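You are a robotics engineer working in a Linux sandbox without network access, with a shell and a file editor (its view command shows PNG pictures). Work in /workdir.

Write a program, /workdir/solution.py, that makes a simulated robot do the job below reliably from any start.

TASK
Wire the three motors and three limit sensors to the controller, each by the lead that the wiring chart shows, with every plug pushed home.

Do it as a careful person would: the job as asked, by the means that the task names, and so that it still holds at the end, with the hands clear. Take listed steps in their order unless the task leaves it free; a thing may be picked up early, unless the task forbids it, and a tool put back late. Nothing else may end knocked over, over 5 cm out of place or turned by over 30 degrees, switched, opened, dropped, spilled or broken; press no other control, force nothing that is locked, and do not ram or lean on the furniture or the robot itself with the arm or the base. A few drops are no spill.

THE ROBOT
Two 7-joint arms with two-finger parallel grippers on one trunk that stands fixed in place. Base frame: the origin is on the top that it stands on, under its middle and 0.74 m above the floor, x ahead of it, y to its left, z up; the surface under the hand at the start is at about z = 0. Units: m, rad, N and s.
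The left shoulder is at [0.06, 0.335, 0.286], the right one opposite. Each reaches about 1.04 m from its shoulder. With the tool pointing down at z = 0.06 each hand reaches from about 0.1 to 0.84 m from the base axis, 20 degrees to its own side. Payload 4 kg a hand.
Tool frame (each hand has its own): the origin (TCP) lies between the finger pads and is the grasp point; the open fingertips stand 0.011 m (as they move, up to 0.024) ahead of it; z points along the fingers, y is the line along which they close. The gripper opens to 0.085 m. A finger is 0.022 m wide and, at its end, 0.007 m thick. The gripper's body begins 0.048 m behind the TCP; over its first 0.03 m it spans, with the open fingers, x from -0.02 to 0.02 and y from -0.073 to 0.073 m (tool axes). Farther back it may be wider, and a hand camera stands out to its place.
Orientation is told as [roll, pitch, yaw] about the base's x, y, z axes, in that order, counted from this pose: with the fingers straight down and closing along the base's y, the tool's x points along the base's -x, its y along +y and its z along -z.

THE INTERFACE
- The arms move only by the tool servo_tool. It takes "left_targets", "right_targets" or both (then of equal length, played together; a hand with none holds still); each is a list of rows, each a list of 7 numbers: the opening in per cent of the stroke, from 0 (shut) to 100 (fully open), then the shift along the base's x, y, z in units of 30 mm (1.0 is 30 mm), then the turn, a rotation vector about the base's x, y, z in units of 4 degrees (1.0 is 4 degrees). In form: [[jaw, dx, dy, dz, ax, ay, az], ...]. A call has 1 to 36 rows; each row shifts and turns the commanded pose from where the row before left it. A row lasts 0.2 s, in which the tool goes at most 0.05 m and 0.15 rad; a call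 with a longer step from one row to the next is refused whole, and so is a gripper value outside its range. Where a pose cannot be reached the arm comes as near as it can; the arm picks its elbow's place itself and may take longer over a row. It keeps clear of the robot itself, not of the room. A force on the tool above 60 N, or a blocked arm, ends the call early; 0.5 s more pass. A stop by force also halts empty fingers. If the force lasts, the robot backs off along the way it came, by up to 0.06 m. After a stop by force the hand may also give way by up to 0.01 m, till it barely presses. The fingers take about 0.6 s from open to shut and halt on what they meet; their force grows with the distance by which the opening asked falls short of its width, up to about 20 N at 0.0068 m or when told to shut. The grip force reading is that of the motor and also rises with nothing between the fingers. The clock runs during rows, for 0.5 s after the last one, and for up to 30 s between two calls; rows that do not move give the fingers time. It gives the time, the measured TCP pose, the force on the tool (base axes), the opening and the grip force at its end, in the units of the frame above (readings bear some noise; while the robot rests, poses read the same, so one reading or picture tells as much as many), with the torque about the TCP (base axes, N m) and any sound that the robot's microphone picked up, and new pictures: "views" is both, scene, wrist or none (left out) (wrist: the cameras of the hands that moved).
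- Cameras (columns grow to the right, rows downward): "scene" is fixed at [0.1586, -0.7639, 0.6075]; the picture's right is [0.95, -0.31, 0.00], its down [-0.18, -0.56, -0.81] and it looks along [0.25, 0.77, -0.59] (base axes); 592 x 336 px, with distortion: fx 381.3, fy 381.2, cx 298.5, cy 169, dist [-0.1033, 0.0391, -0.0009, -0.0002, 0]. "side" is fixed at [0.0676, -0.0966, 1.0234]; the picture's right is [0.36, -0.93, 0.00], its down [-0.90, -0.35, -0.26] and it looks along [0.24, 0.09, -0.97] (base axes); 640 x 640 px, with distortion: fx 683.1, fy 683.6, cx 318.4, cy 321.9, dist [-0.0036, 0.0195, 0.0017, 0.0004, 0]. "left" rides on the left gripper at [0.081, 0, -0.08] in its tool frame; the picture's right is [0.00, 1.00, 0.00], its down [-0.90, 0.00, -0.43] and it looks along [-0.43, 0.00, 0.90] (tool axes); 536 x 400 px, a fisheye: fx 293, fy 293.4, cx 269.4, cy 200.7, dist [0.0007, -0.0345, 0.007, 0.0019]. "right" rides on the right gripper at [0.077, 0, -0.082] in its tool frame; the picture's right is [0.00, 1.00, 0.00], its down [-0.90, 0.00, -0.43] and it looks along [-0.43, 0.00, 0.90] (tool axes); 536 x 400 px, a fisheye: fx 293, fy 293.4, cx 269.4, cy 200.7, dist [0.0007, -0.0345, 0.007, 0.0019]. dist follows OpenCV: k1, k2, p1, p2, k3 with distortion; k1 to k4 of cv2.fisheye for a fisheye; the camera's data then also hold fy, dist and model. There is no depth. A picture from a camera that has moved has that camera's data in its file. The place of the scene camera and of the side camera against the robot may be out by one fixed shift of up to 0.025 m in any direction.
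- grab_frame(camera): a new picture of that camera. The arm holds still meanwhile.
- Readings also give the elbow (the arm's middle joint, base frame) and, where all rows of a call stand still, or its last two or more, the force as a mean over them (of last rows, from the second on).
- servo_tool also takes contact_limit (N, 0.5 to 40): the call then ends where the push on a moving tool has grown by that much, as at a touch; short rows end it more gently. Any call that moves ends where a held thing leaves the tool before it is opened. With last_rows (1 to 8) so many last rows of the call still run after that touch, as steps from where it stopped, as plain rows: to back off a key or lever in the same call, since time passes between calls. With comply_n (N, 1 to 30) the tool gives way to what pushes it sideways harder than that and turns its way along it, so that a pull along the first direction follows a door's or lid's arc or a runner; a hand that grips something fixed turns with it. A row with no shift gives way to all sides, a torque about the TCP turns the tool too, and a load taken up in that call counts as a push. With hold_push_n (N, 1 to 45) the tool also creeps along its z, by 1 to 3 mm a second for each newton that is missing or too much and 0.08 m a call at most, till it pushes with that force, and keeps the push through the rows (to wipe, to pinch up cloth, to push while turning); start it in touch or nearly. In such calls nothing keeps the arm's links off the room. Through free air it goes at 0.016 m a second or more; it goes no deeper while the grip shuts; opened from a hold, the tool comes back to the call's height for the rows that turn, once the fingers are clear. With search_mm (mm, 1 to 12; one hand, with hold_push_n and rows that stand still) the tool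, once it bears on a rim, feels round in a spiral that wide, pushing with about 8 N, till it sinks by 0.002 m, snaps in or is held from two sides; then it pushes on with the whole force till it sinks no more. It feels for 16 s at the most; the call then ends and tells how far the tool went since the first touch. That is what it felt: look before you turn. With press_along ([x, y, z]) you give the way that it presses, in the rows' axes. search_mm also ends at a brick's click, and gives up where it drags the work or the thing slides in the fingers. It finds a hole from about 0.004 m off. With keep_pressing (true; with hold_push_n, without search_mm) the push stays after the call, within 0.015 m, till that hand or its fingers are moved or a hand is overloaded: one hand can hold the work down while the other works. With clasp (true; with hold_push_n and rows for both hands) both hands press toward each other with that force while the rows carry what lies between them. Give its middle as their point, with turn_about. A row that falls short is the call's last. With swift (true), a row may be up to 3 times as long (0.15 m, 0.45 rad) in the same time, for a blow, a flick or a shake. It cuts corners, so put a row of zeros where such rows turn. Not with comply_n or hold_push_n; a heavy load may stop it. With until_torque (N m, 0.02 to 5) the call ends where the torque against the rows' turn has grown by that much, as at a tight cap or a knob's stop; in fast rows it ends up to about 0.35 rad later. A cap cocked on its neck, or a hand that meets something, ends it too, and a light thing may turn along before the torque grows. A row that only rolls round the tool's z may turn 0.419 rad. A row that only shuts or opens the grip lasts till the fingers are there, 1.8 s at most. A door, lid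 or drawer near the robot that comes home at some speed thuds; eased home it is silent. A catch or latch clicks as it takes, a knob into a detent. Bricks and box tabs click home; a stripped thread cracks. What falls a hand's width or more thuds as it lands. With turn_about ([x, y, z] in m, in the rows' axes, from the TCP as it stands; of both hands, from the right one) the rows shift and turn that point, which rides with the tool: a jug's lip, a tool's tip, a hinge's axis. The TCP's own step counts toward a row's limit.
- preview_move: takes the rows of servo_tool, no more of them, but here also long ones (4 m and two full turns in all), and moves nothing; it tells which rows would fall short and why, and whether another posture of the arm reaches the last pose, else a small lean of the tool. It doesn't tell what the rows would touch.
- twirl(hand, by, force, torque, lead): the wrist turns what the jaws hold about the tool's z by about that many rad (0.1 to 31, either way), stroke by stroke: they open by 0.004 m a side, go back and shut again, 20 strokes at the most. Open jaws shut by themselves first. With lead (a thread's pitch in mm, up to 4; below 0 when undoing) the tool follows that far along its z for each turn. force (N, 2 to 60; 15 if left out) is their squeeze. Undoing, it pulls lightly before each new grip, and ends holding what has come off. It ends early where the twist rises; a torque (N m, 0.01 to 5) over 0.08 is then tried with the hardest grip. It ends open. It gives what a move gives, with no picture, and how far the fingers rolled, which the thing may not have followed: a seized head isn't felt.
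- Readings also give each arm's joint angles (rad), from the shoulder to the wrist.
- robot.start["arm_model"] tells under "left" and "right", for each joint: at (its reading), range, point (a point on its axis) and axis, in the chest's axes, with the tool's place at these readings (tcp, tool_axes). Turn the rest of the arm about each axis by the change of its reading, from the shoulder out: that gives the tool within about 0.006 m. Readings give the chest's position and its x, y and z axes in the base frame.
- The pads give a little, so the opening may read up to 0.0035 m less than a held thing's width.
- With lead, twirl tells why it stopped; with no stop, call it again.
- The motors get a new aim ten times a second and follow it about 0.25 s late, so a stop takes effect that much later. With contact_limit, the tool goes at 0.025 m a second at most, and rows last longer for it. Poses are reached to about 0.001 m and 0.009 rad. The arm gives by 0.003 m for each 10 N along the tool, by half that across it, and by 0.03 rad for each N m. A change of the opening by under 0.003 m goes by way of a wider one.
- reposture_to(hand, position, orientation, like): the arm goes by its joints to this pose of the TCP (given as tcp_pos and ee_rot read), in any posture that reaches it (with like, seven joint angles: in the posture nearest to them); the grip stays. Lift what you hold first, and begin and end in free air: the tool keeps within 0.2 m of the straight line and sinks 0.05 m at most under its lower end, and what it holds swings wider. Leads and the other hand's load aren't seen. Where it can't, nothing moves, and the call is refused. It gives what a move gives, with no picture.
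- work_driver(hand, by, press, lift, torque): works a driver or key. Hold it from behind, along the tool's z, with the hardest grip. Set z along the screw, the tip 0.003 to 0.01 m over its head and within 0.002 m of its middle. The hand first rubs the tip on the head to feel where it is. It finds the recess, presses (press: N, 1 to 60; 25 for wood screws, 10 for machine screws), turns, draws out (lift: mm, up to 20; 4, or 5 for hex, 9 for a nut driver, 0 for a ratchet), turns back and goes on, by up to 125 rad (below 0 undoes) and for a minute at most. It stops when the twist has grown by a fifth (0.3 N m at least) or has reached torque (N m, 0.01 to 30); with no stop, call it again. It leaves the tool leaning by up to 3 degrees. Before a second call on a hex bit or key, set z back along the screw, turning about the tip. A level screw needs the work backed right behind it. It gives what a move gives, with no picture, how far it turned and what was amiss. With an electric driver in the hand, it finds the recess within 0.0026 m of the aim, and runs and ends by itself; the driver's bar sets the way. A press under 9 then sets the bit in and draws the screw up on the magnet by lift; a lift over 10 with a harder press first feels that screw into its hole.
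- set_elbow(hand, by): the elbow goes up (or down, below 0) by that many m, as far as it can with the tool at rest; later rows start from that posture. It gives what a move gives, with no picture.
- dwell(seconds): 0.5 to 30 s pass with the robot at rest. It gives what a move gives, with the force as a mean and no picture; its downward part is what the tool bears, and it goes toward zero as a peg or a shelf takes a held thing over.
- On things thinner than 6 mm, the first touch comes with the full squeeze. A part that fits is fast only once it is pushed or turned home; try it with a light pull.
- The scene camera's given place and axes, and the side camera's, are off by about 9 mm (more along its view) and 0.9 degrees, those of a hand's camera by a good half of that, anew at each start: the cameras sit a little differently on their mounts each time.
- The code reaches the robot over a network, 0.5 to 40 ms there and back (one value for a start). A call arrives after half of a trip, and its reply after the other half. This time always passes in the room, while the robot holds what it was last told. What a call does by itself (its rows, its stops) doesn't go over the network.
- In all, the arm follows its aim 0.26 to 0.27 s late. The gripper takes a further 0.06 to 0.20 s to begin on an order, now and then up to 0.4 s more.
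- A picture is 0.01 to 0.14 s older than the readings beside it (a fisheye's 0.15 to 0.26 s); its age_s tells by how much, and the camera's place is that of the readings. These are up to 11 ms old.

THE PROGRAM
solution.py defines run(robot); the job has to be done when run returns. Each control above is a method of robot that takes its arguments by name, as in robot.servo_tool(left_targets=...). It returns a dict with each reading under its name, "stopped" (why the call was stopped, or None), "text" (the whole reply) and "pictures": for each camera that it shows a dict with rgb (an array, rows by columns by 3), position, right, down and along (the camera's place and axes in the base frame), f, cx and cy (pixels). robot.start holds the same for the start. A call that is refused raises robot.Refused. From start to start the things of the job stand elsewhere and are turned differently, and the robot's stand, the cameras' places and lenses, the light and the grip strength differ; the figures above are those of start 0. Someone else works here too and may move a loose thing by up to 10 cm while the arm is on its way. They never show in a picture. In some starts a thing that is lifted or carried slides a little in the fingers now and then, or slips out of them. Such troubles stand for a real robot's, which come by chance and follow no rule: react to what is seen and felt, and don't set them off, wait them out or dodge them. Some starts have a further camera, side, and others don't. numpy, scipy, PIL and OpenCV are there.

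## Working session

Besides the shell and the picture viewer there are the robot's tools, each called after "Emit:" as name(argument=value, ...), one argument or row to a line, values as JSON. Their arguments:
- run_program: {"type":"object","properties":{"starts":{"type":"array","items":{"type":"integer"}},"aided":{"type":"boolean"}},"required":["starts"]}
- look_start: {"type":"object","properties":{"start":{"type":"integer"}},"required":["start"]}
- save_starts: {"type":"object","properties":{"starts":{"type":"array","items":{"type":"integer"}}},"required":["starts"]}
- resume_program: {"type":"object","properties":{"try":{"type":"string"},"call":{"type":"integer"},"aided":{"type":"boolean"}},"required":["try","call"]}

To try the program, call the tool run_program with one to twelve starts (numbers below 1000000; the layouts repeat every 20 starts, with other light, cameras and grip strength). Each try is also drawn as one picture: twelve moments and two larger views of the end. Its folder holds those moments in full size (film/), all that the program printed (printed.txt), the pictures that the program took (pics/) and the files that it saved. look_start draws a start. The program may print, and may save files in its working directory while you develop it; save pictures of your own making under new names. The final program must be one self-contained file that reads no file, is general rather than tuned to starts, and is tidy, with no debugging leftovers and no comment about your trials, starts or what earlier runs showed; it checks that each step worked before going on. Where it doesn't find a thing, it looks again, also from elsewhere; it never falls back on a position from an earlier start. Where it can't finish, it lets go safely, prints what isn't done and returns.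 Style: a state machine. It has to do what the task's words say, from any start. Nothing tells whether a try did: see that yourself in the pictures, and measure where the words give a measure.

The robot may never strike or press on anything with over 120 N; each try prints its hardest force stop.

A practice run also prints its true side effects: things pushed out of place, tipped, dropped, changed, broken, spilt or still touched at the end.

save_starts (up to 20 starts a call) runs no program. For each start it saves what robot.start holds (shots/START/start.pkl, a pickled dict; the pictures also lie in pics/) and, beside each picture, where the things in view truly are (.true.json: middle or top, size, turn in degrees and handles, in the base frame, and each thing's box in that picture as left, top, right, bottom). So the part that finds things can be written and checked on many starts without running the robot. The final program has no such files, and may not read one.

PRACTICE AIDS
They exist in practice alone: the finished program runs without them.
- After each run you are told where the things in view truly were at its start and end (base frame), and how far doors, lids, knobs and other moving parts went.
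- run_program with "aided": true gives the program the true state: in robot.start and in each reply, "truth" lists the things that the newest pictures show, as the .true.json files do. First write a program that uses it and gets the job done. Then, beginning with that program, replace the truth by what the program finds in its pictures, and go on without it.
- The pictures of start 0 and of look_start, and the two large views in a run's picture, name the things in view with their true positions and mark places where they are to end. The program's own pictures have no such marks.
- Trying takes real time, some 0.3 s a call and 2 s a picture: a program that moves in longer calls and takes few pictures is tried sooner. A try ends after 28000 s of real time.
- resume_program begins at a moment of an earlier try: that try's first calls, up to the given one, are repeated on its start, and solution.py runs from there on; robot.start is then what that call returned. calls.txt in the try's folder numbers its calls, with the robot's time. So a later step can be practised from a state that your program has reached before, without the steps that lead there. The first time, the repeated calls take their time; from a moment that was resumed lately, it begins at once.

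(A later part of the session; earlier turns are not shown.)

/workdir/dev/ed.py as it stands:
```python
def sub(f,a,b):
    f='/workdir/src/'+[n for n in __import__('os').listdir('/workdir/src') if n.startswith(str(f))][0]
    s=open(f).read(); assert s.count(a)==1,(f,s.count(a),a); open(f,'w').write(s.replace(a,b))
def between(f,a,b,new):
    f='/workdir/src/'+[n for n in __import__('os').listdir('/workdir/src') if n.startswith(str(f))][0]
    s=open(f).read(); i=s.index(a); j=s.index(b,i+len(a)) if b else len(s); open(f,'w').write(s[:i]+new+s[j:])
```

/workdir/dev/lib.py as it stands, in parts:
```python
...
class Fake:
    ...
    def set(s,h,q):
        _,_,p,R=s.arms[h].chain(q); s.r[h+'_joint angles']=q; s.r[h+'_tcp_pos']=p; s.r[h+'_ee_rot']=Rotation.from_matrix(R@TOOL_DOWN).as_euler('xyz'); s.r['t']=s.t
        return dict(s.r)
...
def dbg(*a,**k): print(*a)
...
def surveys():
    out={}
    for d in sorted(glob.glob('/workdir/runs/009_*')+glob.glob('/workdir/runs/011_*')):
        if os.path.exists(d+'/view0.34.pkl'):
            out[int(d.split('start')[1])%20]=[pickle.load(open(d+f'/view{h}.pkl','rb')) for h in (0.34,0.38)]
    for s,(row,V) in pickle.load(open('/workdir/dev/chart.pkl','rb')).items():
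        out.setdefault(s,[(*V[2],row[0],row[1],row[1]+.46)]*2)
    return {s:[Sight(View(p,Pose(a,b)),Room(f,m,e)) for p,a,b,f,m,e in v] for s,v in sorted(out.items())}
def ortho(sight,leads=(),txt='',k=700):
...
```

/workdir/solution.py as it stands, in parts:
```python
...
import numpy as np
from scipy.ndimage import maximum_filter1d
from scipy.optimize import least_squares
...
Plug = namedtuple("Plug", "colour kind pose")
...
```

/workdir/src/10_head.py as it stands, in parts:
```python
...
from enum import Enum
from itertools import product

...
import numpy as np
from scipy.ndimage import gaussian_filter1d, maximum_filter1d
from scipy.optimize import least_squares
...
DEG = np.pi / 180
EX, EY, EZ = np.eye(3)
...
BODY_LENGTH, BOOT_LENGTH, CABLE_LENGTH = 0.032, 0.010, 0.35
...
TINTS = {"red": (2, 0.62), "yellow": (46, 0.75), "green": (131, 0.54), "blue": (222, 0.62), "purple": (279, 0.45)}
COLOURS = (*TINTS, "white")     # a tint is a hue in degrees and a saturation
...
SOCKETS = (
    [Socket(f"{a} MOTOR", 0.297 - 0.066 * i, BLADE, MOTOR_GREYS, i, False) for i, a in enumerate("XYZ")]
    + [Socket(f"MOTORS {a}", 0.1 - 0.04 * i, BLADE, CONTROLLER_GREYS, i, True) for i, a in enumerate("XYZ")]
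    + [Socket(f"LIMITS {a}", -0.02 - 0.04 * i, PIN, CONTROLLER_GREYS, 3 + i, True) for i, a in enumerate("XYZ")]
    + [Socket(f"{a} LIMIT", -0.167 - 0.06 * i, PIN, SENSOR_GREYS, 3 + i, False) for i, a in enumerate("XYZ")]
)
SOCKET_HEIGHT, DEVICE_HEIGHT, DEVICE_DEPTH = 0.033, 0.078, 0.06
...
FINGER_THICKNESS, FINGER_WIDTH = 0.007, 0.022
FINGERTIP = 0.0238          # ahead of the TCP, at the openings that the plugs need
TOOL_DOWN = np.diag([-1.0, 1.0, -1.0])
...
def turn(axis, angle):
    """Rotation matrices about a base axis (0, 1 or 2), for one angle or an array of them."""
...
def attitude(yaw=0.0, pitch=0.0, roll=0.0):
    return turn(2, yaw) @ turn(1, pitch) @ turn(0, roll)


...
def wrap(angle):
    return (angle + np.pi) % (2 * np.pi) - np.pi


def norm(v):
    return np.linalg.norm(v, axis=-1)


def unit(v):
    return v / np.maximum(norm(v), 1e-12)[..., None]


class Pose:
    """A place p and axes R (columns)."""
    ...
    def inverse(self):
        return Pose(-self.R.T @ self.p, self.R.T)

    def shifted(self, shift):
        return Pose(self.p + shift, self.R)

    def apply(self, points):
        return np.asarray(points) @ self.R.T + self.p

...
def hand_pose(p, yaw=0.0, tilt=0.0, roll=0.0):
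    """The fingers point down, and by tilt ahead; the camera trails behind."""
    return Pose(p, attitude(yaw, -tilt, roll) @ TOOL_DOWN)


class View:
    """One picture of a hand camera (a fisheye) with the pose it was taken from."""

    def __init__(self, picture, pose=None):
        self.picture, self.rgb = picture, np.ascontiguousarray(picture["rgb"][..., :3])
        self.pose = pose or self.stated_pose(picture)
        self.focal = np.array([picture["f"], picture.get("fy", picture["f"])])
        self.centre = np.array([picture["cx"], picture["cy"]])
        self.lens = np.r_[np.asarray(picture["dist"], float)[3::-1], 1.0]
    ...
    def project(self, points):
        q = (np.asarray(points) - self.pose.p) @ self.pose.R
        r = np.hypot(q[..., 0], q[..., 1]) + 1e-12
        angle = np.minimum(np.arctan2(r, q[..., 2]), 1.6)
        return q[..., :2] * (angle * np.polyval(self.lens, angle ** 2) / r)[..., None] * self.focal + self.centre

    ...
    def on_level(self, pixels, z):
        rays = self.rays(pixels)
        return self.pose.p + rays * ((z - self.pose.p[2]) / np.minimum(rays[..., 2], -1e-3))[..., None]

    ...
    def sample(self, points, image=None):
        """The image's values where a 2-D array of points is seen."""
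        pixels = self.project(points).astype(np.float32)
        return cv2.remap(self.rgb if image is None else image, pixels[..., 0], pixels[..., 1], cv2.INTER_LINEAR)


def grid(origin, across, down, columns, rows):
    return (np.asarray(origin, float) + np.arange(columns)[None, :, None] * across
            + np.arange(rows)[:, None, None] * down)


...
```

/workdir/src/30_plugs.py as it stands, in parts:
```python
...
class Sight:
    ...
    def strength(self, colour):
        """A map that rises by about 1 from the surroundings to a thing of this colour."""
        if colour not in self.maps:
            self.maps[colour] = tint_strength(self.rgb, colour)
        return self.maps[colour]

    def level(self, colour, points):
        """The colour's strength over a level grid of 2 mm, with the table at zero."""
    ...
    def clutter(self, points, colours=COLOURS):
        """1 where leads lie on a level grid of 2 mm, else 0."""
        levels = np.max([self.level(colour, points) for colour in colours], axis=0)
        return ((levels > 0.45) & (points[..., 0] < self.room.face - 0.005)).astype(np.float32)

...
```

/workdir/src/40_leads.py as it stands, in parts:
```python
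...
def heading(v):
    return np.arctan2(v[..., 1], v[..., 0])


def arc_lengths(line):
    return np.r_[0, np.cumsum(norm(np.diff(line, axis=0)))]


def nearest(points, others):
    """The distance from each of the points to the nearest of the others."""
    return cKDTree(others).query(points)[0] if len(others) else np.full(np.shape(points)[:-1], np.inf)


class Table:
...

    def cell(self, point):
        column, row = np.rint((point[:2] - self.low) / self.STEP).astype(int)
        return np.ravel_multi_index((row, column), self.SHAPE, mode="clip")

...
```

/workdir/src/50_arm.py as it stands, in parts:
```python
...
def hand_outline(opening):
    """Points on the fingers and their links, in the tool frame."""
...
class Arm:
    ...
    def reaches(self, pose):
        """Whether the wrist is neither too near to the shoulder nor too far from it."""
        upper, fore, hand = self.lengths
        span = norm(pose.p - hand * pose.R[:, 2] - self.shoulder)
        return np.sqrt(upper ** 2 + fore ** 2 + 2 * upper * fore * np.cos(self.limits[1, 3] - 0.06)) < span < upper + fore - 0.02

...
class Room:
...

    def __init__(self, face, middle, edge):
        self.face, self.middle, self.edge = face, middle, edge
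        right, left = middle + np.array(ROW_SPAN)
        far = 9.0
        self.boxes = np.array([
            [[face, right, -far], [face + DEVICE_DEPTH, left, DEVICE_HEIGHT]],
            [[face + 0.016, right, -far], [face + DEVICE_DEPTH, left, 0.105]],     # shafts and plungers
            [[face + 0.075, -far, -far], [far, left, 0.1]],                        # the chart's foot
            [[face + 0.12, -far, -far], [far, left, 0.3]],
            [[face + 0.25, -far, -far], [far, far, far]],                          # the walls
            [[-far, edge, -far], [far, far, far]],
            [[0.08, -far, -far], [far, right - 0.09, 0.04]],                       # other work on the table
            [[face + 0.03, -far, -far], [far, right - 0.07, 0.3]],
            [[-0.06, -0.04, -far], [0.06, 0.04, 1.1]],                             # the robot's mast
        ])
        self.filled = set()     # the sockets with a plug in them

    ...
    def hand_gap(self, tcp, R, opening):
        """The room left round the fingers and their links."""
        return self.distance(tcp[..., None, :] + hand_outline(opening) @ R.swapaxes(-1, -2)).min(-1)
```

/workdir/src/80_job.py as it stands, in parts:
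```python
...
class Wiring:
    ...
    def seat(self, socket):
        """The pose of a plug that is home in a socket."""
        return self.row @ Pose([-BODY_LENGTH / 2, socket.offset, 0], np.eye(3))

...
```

View /workdir/v/a.png

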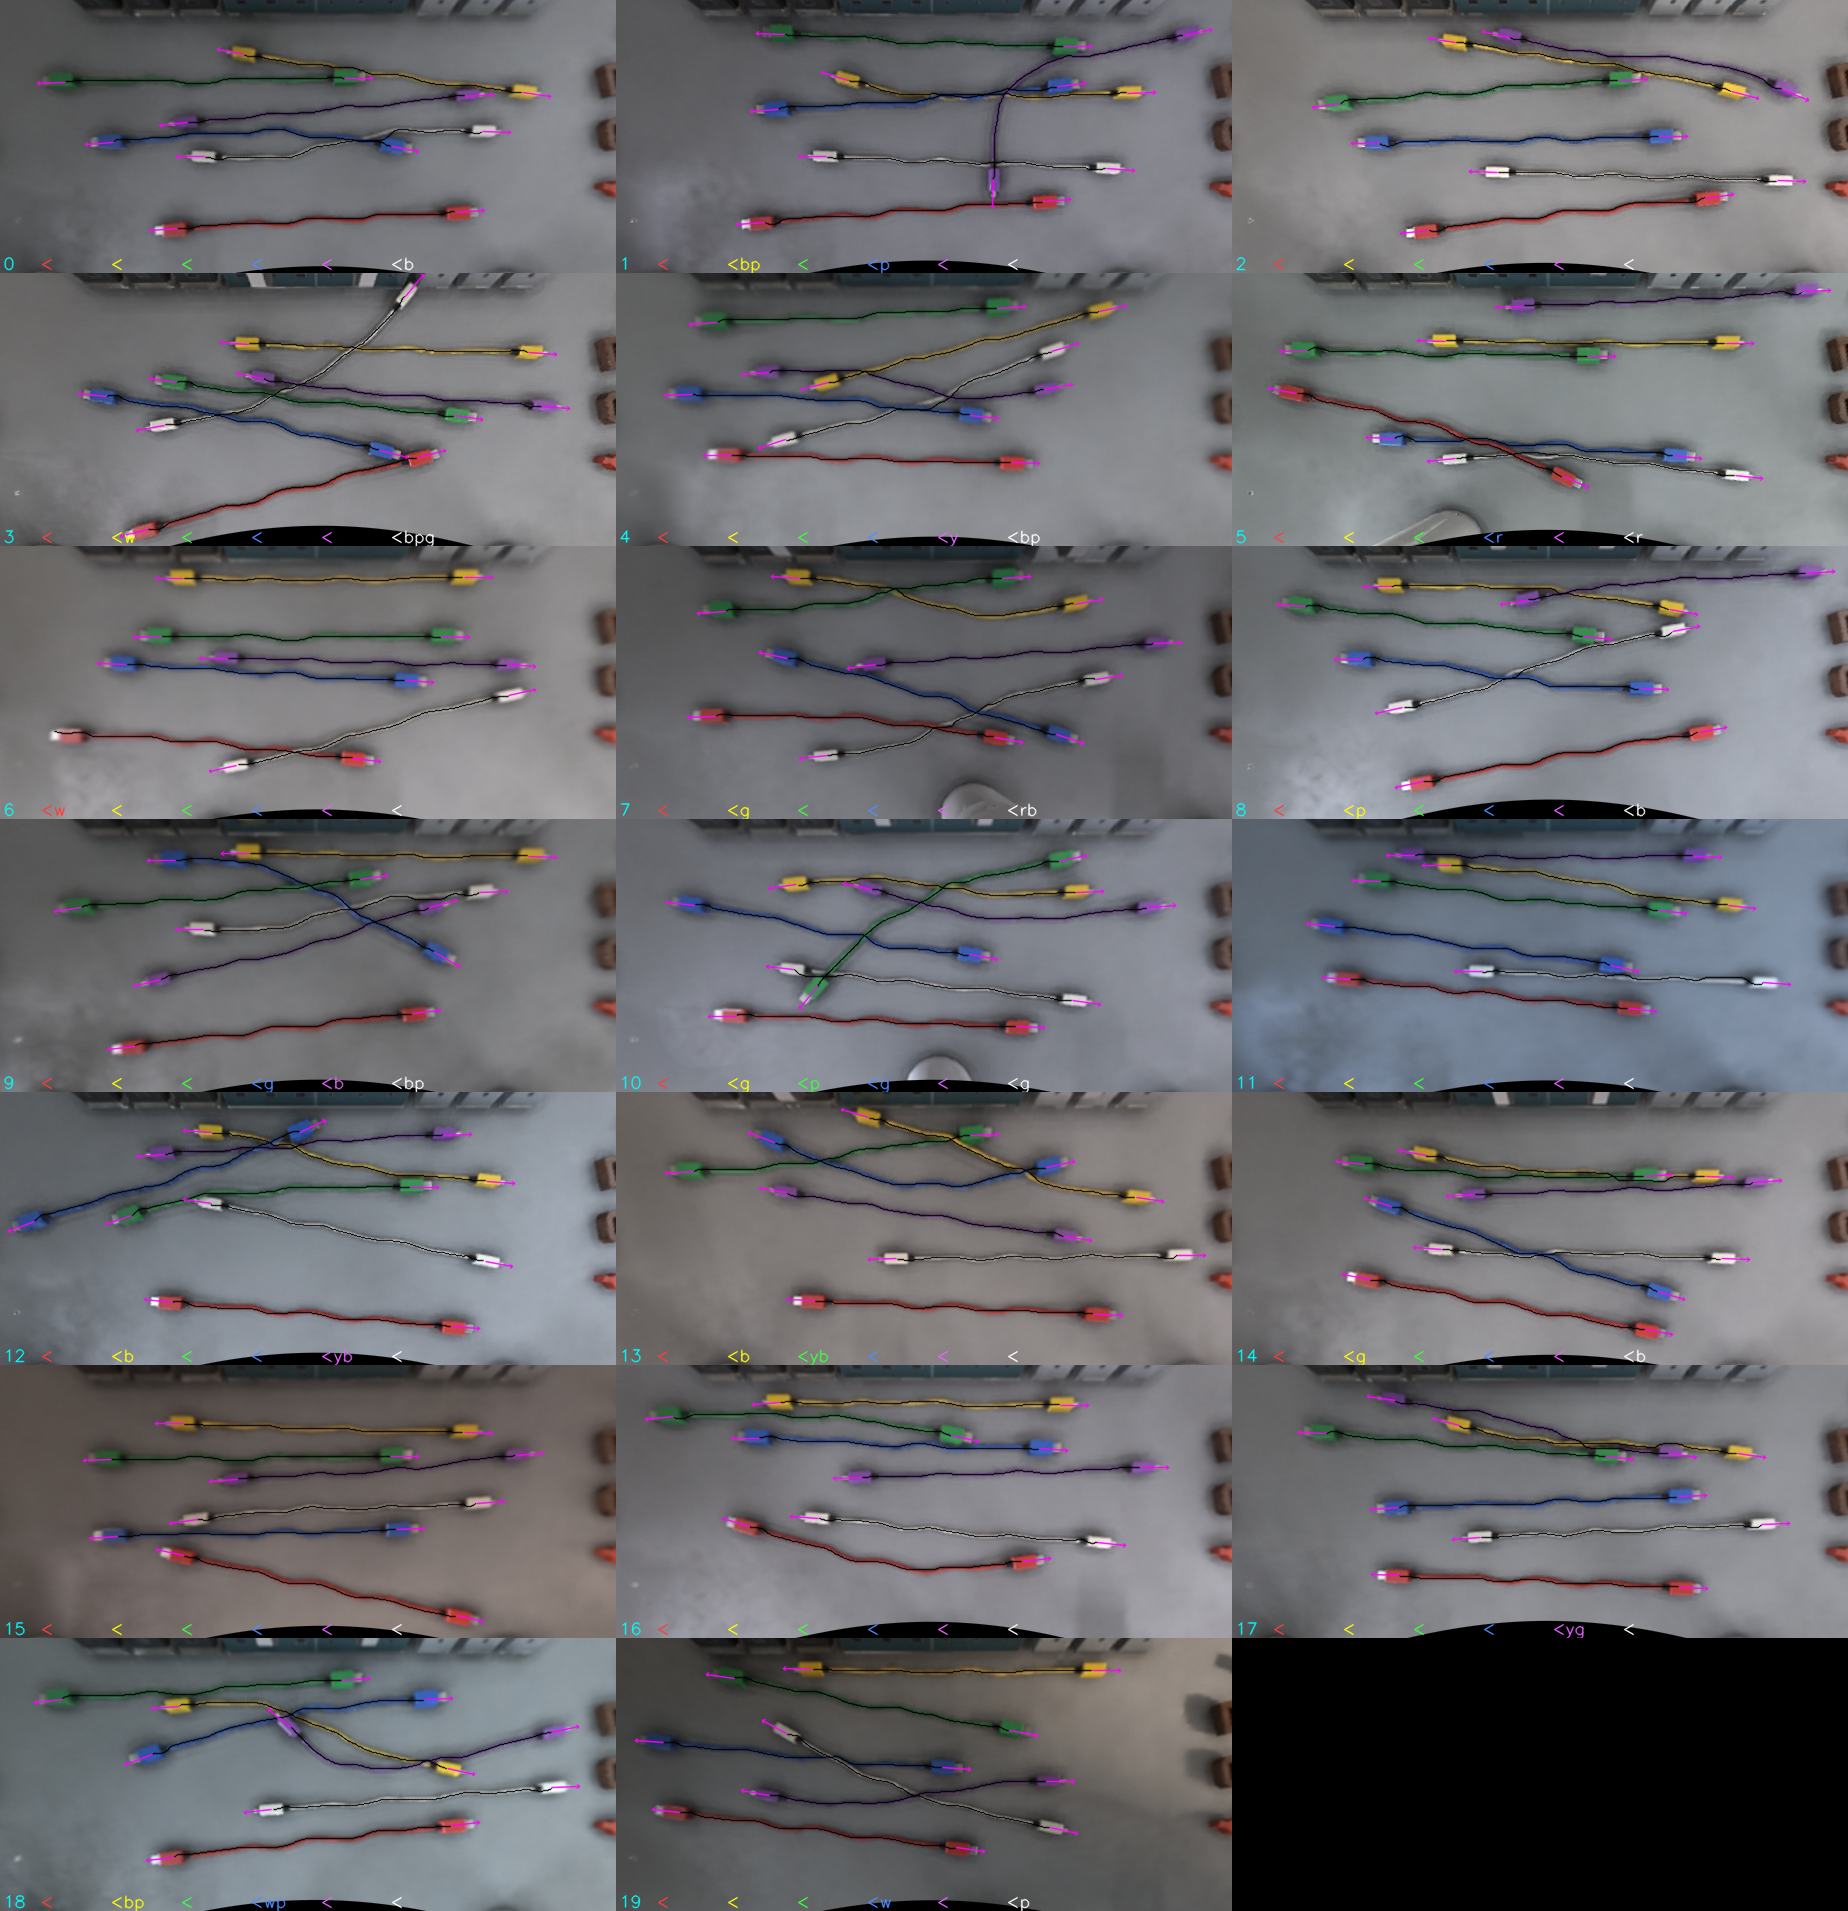

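```bash
cd /workdir/dev && python3 - <<'E'
from ed import *
between(40,'    def cell(self',None,'''    def cells(self, points):
        columns, rows = np.rint((np.asarray(points)[..., :2] - self.low) / self.STEP).astype(int).T
        return np.ravel_multi_index((rows, columns), self.SHAPE, mode="clip")

    def trace(self, colour, start, goals):
        """Follows a cable from a point: its line, and which of the goals it ends at (or None)."""
        places, anything = self.points[..., :2].reshape(-1, 2), np.max(list(self.levels.values()), axis=0)
        toll = (1 + 3 * (1 - self.levels[colour] / 0.7).clip(0) + 12 * (1 - anything / 0.6).clip(0)).ravel()
        (a, b), first = self.links, self.cells(start)
        graph = csr_matrix((norm(places[a] - places[b]) * (toll[a] + toll[b]) / 2, (a, b)), (len(toll),) * 2)
        costs, before = dijkstra(graph, directed=False, indices=first, return_predecessors=True)
        before[first] = first
        lengths, hop = norm(places - places[before]), before
        for _ in range(9):
            lengths, hop = lengths + lengths[hop], hop[hop]
        gains = lengths - 0.25 * costs          # grows along the colour, and falls over the bare table
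        ends = [self.cells(goal) for goal in goals]
        found = next((i for i, end in enumerate(ends) if gains[end] > gains.max() - 0.06), None)
        path = [gains.argmax() if found is None else ends[found]]
        while path[-1] != first:
            path.append(before[path[-1]])
        return places[path[::-1] + path[:1]], found

    def lead(self, colour, kind, seats):
        """The lead of a colour, which has plugs in these seats; None where it is not seen."""
        view = self.overview.view
        boots = [view.on_level(view.project(seat.apply(-(BODY_LENGTH / 2 + BOOT_LENGTH) * EX)), 0.005) for seat in seats]
        if len(boots) == 2:
            return Lead(colour, kind, self.trace(colour, boots[0], boots[1:])[0], (None, None), set())
        seen = [(score, pose) for score, pose in sorted(self.plugs[colour], key=lambda plug: -plug[0])
                if score > 0.2 and all(norm(np.cross(seat.p - pose.p, unit(view.pose.p - pose.p))) > 0.018 for seat in seats)]
        for first in [(0, Pose(boots[0], np.eye(3)))] if boots else seen[:3]:
            others = [plug for plug in seen if norm(plug[1].p - first[1].p) > 0.03]
            line, found = self.trace(colour, first[1].p, [pose.p for _, pose in others])
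            length = arc_lengths(line)[-1]
            if boots or length > 0.2:
                ends = ((first, line), ((0, None) if found is None else others[found], line[::-1]))
                plugs = [Plug(colour, kind, self.outward(pose, points))
                         if score > (0.25 if length > 0.35 else 0.45) else None for (score, pose), points in ends]
                return Lead(colour, kind, line, plugs, set())
        return None

    @staticmethod
    def outward(pose, line):
        """A plug's pose with its tip away from the line that starts at it."""
        backward = (line[:13][-1] - line[0]) @ pose.R[:2, 0] > 0
        return Pose(pose.p, turn(2, np.pi * backward) @ pose.R)

    def leads(self, kinds, seats):
        """The leads that are seen, by colour. Where two cross, the colour of the lower one breaks off."""
        def hidden(lead, other):
            cells = self.cells(lead.line[nearest(lead.line, other.line) < 0.011])
            return (self.levels[other.colour] - self.levels[lead.colour]).ravel()[cells].max(initial=0)
        leads = list(filter(None, (self.lead(colour, kind, seats[colour]) for colour, kind in kinds.items())))
        for lead, other in permutations(leads, 2):
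            if hidden(lead, other) > np.clip(hidden(other, lead), 0.2, 0.6):
                lead.covers.add(other.colour)
        return {lead.colour: lead for lead in leads}

    def shows_plug(self, colour, seat):
        """Whether the overview has this colour on top of a seat."""
        top = seat.apply(grid([-0.012, -0.003, 0.007], 0.003 * EX, 0.002 * EY, 6, 4))
        return self.overview.view.sample(top, self.overview.strength(colour)).mean() > 0.3
''')
sub(10,'from itertools import product','from itertools import permutations, product')
sub(10,'import gaussian_filter1d, maximum_filter1d','import maximum_filter1d')
sub(10,'''def unit(v):''','''def ramp(value, start, end):
    """0 up to the start, 1 from the end on."""
    return np.clip((value - start) / (end - start), 0, 1)


def unit(v):''')
sub(10,'''class View:''','''def seat(row, socket):
    """The pose of a plug that is home in a socket."""
    return row @ Pose([-BODY_LENGTH / 2, socket.offset, 0], np.eye(3))


class View:''')
sub(50,'''        self.face, self.middle, self.edge = face, middle, edge
''','''        self.face, self.middle, self.edge = face, middle, edge
        self.row = Pose([face, middle, SOCKET_HEIGHT], np.eye(3))
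''')
E
cat > ../src/70_plan.py <<'E'
# ---------------------------------------------------------------- grasps

Grasp = namedtuple("Grasp", "cost pose opening")
FAR_HOVER, NEAR_HOVER = 0.075, 0.025     # back along the tool from a grasp
CARRY_HEIGHT = 0.06


def backed(pose, distance):
    return pose.shifted(-distance * pose.R[:, 2])


def lowest_point(pose, opening):
    return pose.apply(hand_outline(opening))[:, 2].min()


def laid(plug):
    """The plug's pose with its sides upright, and flat on the table unless it is clearly propped up."""
    p, pitch = plug.pose.p, -np.arcsin(plug.pose.R[2, 0])
    if p[2] < plug.kind.height / 2 + 0.003 and abs(pitch) < 4 * DEG:
        p, pitch = [p[0], p[1], plug.kind.height / 2], 0.0
    return Pose(p, attitude(plug.pose.yaw, pitch))


class Surroundings:
    """What lies on and beside a plug, on a level grid in the plug's own axes."""

    def __init__(self, sight, plug):
        self.kind, pose = plug.kind, laid(plug)
        local = grid([-0.05, -0.05, 0], 0.002 * EX, 0.002 * EY, 51, 51)
        self.x, self.y, self.side = local[..., 0], abs(local[..., 1]), np.sign(local[..., 1])
        ground = Pose([*pose.p[:2], 0.004], turn(2, pose.yaw)).apply(local)
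        foreign = sight.clutter(ground, [colour for colour in COLOURS if colour != plug.colour])
        foreign = cv2.morphologyEx(foreign, cv2.MORPH_OPEN, np.ones((2, 1)))
        self.cables = np.where(self.y > plug.kind.width / 2 + 0.008, sight.clutter(ground), foreign)
        self.plugs = cv2.morphologyEx(self.cables, cv2.MORPH_OPEN, cv2.getStructuringElement(cv2.MORPH_ELLIPSE, (7, 7)))
        on_top = (abs(self.x) < BODY_LENGTH / 2 - 0.002) & (self.y < plug.kind.width / 2 - 0.002)
        top = pose.apply(local + plug.kind.height / 2 * EZ)
        tinted = np.max([sight.level(colour, top) for colour in TINTS if colour != plug.colour], axis=0) > 0.3
        self.cover = on_top & (sight.level(plug.colour, top) < 0.3) & (tinted | (sight.level("white", top) > 0.9))

    def under_fingers(self, along, opening):
        """The shares of the fingers' way that are taken by cables (right, left), by other plugs, and by things on the plug."""
        band = abs(self.x - along) < FINGER_WIDTH / 2 + 0.002
        beside = band & (self.y > self.kind.width / 2) & (self.y < opening / 2 + FINGER_THICKNESS + 0.002)
        cables = np.array([self.cables[beside & (self.side == side)].mean() for side in (-1, 1)])
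        return cables, self.plugs[beside].mean(), self.cover[band & (self.y < 0.005)].mean()


def grasps(plug, sight, room):
    """Ways to set the fingers round a plug, best first. Near the devices the hand has to lean away."""
    pose, kind, surroundings, found = laid(plug), plug.kind, Surroundings(sight, plug), []
    for along, spare in product((-0.002, -0.008, 0.003), (0.012, 0.007)):
        opening = kind.width + spare
        cables, plugs, cover = surroundings.under_fingers(along, opening)
        hindrance = 2 * cables.sum() + 40 * plugs + 60 * cover + 150 * abs(along + 0.002) + (spare < 0.01)
        corners = hand_outline(opening)
        floor = np.where(np.where(corners[:, 1] < 0, *cables) > 0.04, 0.0065, 0.0015).clip(pose.p[2] - kind.height / 2)
        for tilt, roll in product((5, 11, 22, 32, -15, -28), (0, -8, 8, -15, 15)):
            hand = pose @ Pose(along * EX, turn(0, roll * DEG) @ turn(1, -tilt * DEG) @ TOOL_DOWN)
            hand = backed(hand, np.max(floor - hand.apply(corners)[:, 2]) / -hand.R[2, 2])
            bite = kind.height / 2 - pose.inverse().apply(hand.apply(FINGERTIP * EZ))[2]
            gap = room.hand_gap(hand.p, hand.R, opening)
            cost = (hindrance + 0.12 * abs(roll) + 0.04 * abs(tilt - 11) + 500 * max(0.009 - bite, 0)
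                    + 500 * max(0.004 - gap, 0))
            if gap > 0.0015 and bite > 0.0035 and cost < 10:
                found.append(Grasp(cost, hand, opening))
    return sorted(found, key=lambda grasp: grasp.cost)


def swing(start, goal, pivot):
    """The turn that takes a plug from one pose to another without curling its cable, which comes from a pivot."""
    before, after = heading(start.p[:2] - pivot), heading(goal.p[:2] - pivot)
    return wrap(goal.yaw - after) + wrap(after - before) - wrap(start.yaw - before)


def carry_path(start, goal, pivot, face):
    """The poses of a plug on its way to above a goal: up, slackening its cable, and clear of the devices."""
    clear = np.array([face - 0.075, np.inf, np.inf])
    lifted = np.minimum(np.r_[start.p[:2] + 0.02 * unit(pivot - start.p[:2]), CARRY_HEIGHT], clear)
    above = np.r_[goal.p[:2], CARRY_HEIGHT]
    arrival = np.minimum(above, clear)
    halfway = Pose((lifted + arrival) / 2, turn(2, swing(start, goal, pivot) / 2) @ start.R)
    return [start.shifted(0.025 * EZ), Pose(lifted, start.R), halfway, Pose(arrival, goal.R), Pose(above, goal.R)]
E
cat > ../src/75_bench.py <<'E'
# ---------------------------------------------------------------- choosing the next move

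# A move takes a plug to a goal: a socket's seat, or a place on the table. Its cable comes from the pivot.
Move = namedtuple("Move", "cost plug goal socket pivot")
# A stroke rakes a cable aside with the shut fingers, from behind a spot on it along that pose's y.
Stroke = namedtuple("Stroke", "cost colour spot length")
Plan = namedtuple("Plan", "cost hand move grasp poses")


class Bench:
    """What is known of the leads, and which move comes next.

    A wired lead hangs in a loop in front of its sockets. A loose lead caught under such a loop
    would tear it out when it is wired in turn, so the loop's ground is cleared first.
    """
    MOST_SHIFTS, MOST_FAILURES = 7, 10          # for one lead
    TETHER = 0.31                               # from where a plugged lead meets the table to its free plug

    def __init__(self, room, chart):
        self.room, self.chart = room, chart
        self.kinds = {colour: self.sockets(colour)[0].kind for colour in chart}
        self.leads, self.sight, self.grasps = {}, None, {}
        self.shifts, self.failures, self.troubles = Counter(), Counter(), []

    def sockets(self, colour):
        return [socket for socket in SOCKETS if self.chart[socket.line] == colour]

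    def open_sockets(self, colour):
        return [socket for socket in self.sockets(colour) if socket not in self.room.filled]

    def seats(self, colour):
        return [seat(self.room.row, socket) for socket in self.sockets(colour) if socket in self.room.filled]

    def wanted(self):
        return [colour for colour in self.chart if self.open_sockets(colour) and self.failures[colour] < self.MOST_FAILURES]

    def update(self, table):
        self.leads = table.leads(self.kinds, {colour: self.seats(colour) for colour in self.chart})
        self.sight, self.grasps = table.overview, {}

    def note_trouble(self, plug):
        self.failures[plug.colour] += 1
        self.troubles.append(plug)

    def troubles_at(self, colour, places):
        return sum(norm(places - plug.pose.p[:2]) < 0.02 for plug in self.troubles if plug.colour == colour)

    # ---- costs, for many places at once

    def intrusion(self, colour, points):
        """How far points lie within the ground that a lead will cover once it is wired."""
        ys = [self.room.middle + socket.offset for socket in self.sockets(colour)]
        radius = np.ptp(ys) / 2
        centre = self.room.face - BODY_LENGTH - BOOT_LENGTH - (CABLE_LENGTH - np.pi * radius) / 2
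        return radius + 0.022 - np.hypot((centre - points[..., 0]).clip(0), points[..., 1] - np.mean(ys))

    def awkwardness(self, colour, places):
        """The cost of a plug lying at each of the places, to be taken later."""
        room, (x, y) = self.room, places.T
        others = [lead for lead in self.leads.values() if lead.colour != colour]
        cables = np.vstack([np.zeros((0, 2))] + [lead.line for lead in others])
        plugs = [plug.pose.p[:2] for lead in others for plug in lead.plugs if plug]
        beyond = np.max([room.middle - 0.34 - y, y - room.edge + 0.08, max(room.face - 0.32, 0.14) - x], axis=0)
        return (200 * beyond.clip(0) + 5 * ramp(room.face - x, 0.065, 0.025)
                + 2 * ramp(nearest(places, cables), 0.03, 0.012) + 3 * ramp(nearest(places, plugs), 0.05, 0.025)
                + 3 * ramp(nearest(places, room.columns), 0.22, 0.12) + 3 * self.troubles_at(colour, places))

    def crossings(self, colours, start, goals):
        """The cost of the ways from a start to each goal passing the leads of these colours."""
        ways = start + np.linspace(0, 1, 24)[:, None, None] * (goals - start)
        return sum((4 if self.open_sockets(colour) else 12) * (nearest(ways, self.leads[colour].line).min(0) < 0.013)
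                   for colour in colours)

    def outcome(self, lead, index, goals, target):
        """The cost of how a lead will lie when one point of its line is taken to each of the goals."""
        arcs, anchored = arc_lengths(lead.line), bool(self.seats(lead.colour))
        cost, line = 2 * norm(goals - lead.line[index]), []
        for end, length, fixed in ((lead.line[0], arcs[index], anchored), (lead.line[-1], arcs[-1] - arcs[index], False)):
            span = norm(end - goals)
            trailing = goals + unit(end - goals) * np.minimum(span, length)[:, None]
            line.append(goals + np.linspace(0, 1, 18)[:, None, None] * (trailing - goals))
            if fixed:
                cost += np.where(span > length - 0.04, np.inf, 10 * (length - 0.1 - span).clip(0))
            else:
                cost += 25 * (length - 0.015 - span).clip(0) + self.awkwardness(lead.colour, trailing)
                cost += 3 * norm(trailing - end) * (length > 0.01)
        line = np.vstack(line)
        for other in self.leads.values():
            if other is lead:
                continue
            wired, plugs = not self.open_sockets(other.colour), [plug.pose.p[:2] for plug in other.plugs if plug]
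            cost += 3 * ramp(nearest(line, plugs).min(0), 0.035, 0.02)
            cost += (1.5 if other.colour == target else 0.4) * (nearest(line, other.line).min(0) < 0.012)
            if not anchored:
                depth = (self.intrusion(other.colour, line).max(0) + 0.015).clip(0)
                urgent = other.colour == target or (wired and other.colour in lead.covers)
                cost += 50 * depth + 3 * ramp(depth, 0, 0.015) if urgent else (4 if wired else 8) * depth
        return cost

    # ---- the moves that a lead offers

    def wirings(self, lead):
        row, sockets = self.room.row, self.open_sockets(lead.colour)
        for (end, plug), socket in product(enumerate(lead.plugs), sockets):
            if plug is None:
                continue
            goal, pivot = seat(row, socket), lead.line[end - 1]
            foot = goal.p[:2] - [0.085, 0]
            cost = float(np.sum(self.crossings(lead.covers, plug.pose.p[:2], foot[None])))
            if len(sockets) == 1:
                pivot = np.array([self.room.face, self.seats(lead.colour)[0].p[1]])
            else:
                tail = foot + unit(pivot - foot) * min(norm(pivot - foot), self.TETHER)
                second = seat(row, sockets[sockets[0] is socket])
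                later = swing(Pose([*tail, 0], turn(2, heading(tail - foot))), second, np.array([self.room.face, foot[1]]))
                cost += (20 * (self.TETHER - norm(tail - foot)) + self.awkwardness(lead.colour, tail[None])[0]
                         + 6 * max(abs(later) - 140 * DEG, 0))
            yield Move(cost + 6 * max(abs(swing(plug.pose, goal, pivot)) - 140 * DEG, 0), plug, goal, socket, pivot)

    def shiftings(self, lead, target):
        places = grid([self.room.face - 0.33, self.room.middle - 0.34, 0], 0.015 * EX, 0.02 * EY, 17, 38)[..., :2].reshape(-1, 2)
        for end, plug in enumerate(lead.plugs):
            if plug is None:
                continue
            start, pivot = plug.pose.p[:2], lead.line[end - 1]
            costs = (self.outcome(lead, -end, places, target) + self.crossings(lead.covers, start, places)
                     + 2 * abs(wrap(heading(places - pivot) - heading(start - pivot))) ** 2)
            costs[norm(places - start) < 0.04] = np.inf
            for _ in range(6):
                best = costs.argmin()
                goal = Pose([*places[best], lead.kind.height / 2], turn(2, heading(places[best] - pivot)))
                if np.isfinite(costs[best]):
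                    yield Move(costs[best] + len(lead.covers), plug, goal, None, pivot)
                costs[norm(places - places[best]) < 0.035] = np.inf

    def strokes(self, lead, target):
        arcs, others = arc_lengths(lead.line), [colour for colour in self.leads if colour != lead.colour]
        for arc, side, length in product(np.arange(0.05, arcs[-1] - 0.045, 0.03), (-1, 1), (0.06, 0.1)):
            behind, index, ahead = np.searchsorted(arcs, arc + np.array([-0.02, 0, 0.02]))
            spot = Pose([*lead.line[index], 0], turn(2, heading(side * (lead.line[ahead] - lead.line[behind]))))
            start, goal = spot.apply([-0.012 * EY, length * EY])[:, :2]
            cost = self.outcome(lead, index, goal[None], target) + 0.7 * self.crossings(others, start, goal[None])
            if np.isfinite(cost[0]) and goal[0] < self.room.face - 0.04:
                yield Stroke(cost[0] + 4, lead.colour, spot, length)

    # ---- what the hands can do of them

    def route(self, move, grasp):
        """The hand's poses from above a plug till it is at its goal; None where the hand would not fit in."""
        hold = laid(move.plug).inverse() @ grasp.pose
        hold = Pose(np.zeros(3), turn(0, -np.arctan2(hold.R[2, 1], hold.R[1, 1]))) @ hold
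        last = move.goal @ hold
        if self.room.hand_gap(last.p, last.R, grasp.opening) < 0.003:
            return None
        path = carry_path(grasp.pose @ hold.inverse(), move.goal.shifted(-0.02 * EX * bool(move.socket)), move.pivot, self.room.face)
        return [backed(grasp.pose, FAR_HOVER), grasp.pose] + [pose @ hold for pose in path if not is_seated(move)] + [last]

    def plan_move(self, move, options, hands):
        """The cheapest of the grasps with which one of the hands can make a move; or None."""
        best = None
        for extra, hand in zip((0.0, 1.5), hands):
            tried = Counter()
            for grasp in options:
                cost, lean = move.cost + 0.5 * (grasp.cost + extra), tuple(grasp.pose.R[:, 2].round(1))
                if len(tried) == 12 or (best and cost > best.cost):
                    break
                poses = not tried[lean] and self.route(move, grasp)
                if poses and all(hand.arm.reaches(pose) for pose in poses):
                    tried[lean] += 1
                    if hand.ways(poses, grasp.opening):
                        best = Plan(cost, hand, move, grasp, poses)
                        break
        return best

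    def plan_stroke(self, stroke, hands):
        """Sets the fingers down behind the cable as far as the devices allow, leaning no more than they call for."""
        for reach, lean, yaw in product((0.012, 0.008, 0.004, 0.0), (0, 15, 30, 38), (0, 180)):
            down = Pose(np.zeros(3), turn(0, -lean * DEG) @ turn(2, yaw * DEG) @ TOOL_DOWN)
            edge = down.apply(FINGERTIP * EZ) + FINGER_THICKNESS * turn(0, -lean * DEG) @ EY
            down = stroke.spot @ down.shifted(-edge - reach * EY)
            if self.room.hand_gap(down.p, down.R, 0) > 0.002:
                end = down.shifted((stroke.length + reach) * stroke.spot.R[:, 1])
                poses = [backed(down, 0.05), down, end, end.shifted(0.05 * EZ)]
                for hand in hands:
                    if self.room.hand_gap(end.p, end.R, 0) > 0.005 and hand.ways(poses, 0):
                        return Plan(stroke.cost + 200 * (0.012 - reach), hand, stroke, None, poses)
        return None

    def within_reach(self, pose, hands):
        """Whether a plug that lies so could be taken for wiring."""
        return any(hand.ways([hand_pose([*pose.p[:2], 0.028], pose.yaw, tilt * DEG)], 0.02)
                   for tilt, hand in product((11, 30), hands))

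    def best_plan(self, moves, hands):
        best = None
        for move in sorted(moves, key=lambda move: move.cost)[:60]:
            if best and move.cost > best.cost - 0.5:
                break
            if isinstance(move, Stroke):
                plan = self.plan_stroke(move, hands)
            elif self.troubles_at(move.plug.colour, move.plug.pose.p[:2]) < 2:
                if move.plug not in self.grasps:
                    self.grasps[move.plug] = grasps(move.plug, self.sight, self.room)
                useful = self.grasps[move.plug] and (move.socket or self.within_reach(move.goal, hands))
                plan = self.plan_move(move, self.grasps[move.plug], hands) if useful else None
            else:
                plan = None
            if plan and (best is None or plan.cost < best.cost):
                best = plan
        return best

    def clearing(self, leads, target, hands):
        """The best way to move one of these leads."""
        return self.best_plan([move for lead in leads if self.shifts[lead.colour] < self.MOST_SHIFTS
                               for move in (*self.shiftings(lead, target), *self.strokes(lead, target))], hands)

    def intruders(self, lead):
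        return [other for other in self.leads.values()
                if other is not lead and not self.seats(other.colour) and self.intrusion(lead.colour, other.line).max() > 0]

    def next_plan(self, hands):
        """Works on the lead that is readiest: clears its ground, frees its plugs, and wires it."""
        def unreadiness(lead):
            return (3 * len(self.intruders(lead)) + 2 * len(lead.covers) + 2 * self.failures[lead.colour]
                    + 0.5 * min([10] + [move.cost for move in self.wirings(lead)]) - 20 * len(self.seats(lead.colour)))
        for lead in sorted((self.leads[colour] for colour in self.wanted() if colour in self.leads), key=unreadiness):
            plan = self.clearing(self.intruders(lead), lead.colour, hands) or self.best_plan(self.wirings(lead), hands)
            dbg("target", lead.colour, round(unreadiness(lead), 1), [other.colour for other in self.intruders(lead)], plan and round(plan.cost, 1))  #DEV
            if plan is None or (plan.cost > 11 and getattr(plan.move, "socket", None)):
                covers = [self.leads[colour] for colour in lead.covers if not self.seats(colour)]
                plan = self.clearing([lead, *covers], lead.colour, hands) or plan
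            if plan:
                return plan
        return None


def is_seated(move):
    """Whether the move's plug already sits in its socket."""
    return move.socket is not None and norm(move.plug.pose.p - move.goal.p) < 0.015
E
python3 - <<'E'
from ed import *
sub(50,'def __init__(self, face, middle, edge):','def __init__(self, face, middle, edge, columns):')
sub(50,'''        self.face, self.middle, self.edge = face, middle, edge
''','''        self.face, self.middle, self.edge, self.columns = face, middle, edge, columns       # the arms stand on these
''')
E
sed -i 's/Room(f,m,e))/Room(f,m,e,COLS))/; s/^BGR=/COLS=np.array([[.06,.336],[.06,-.336]])\nBGR=/' lib.py
```

```text
(no output)
```

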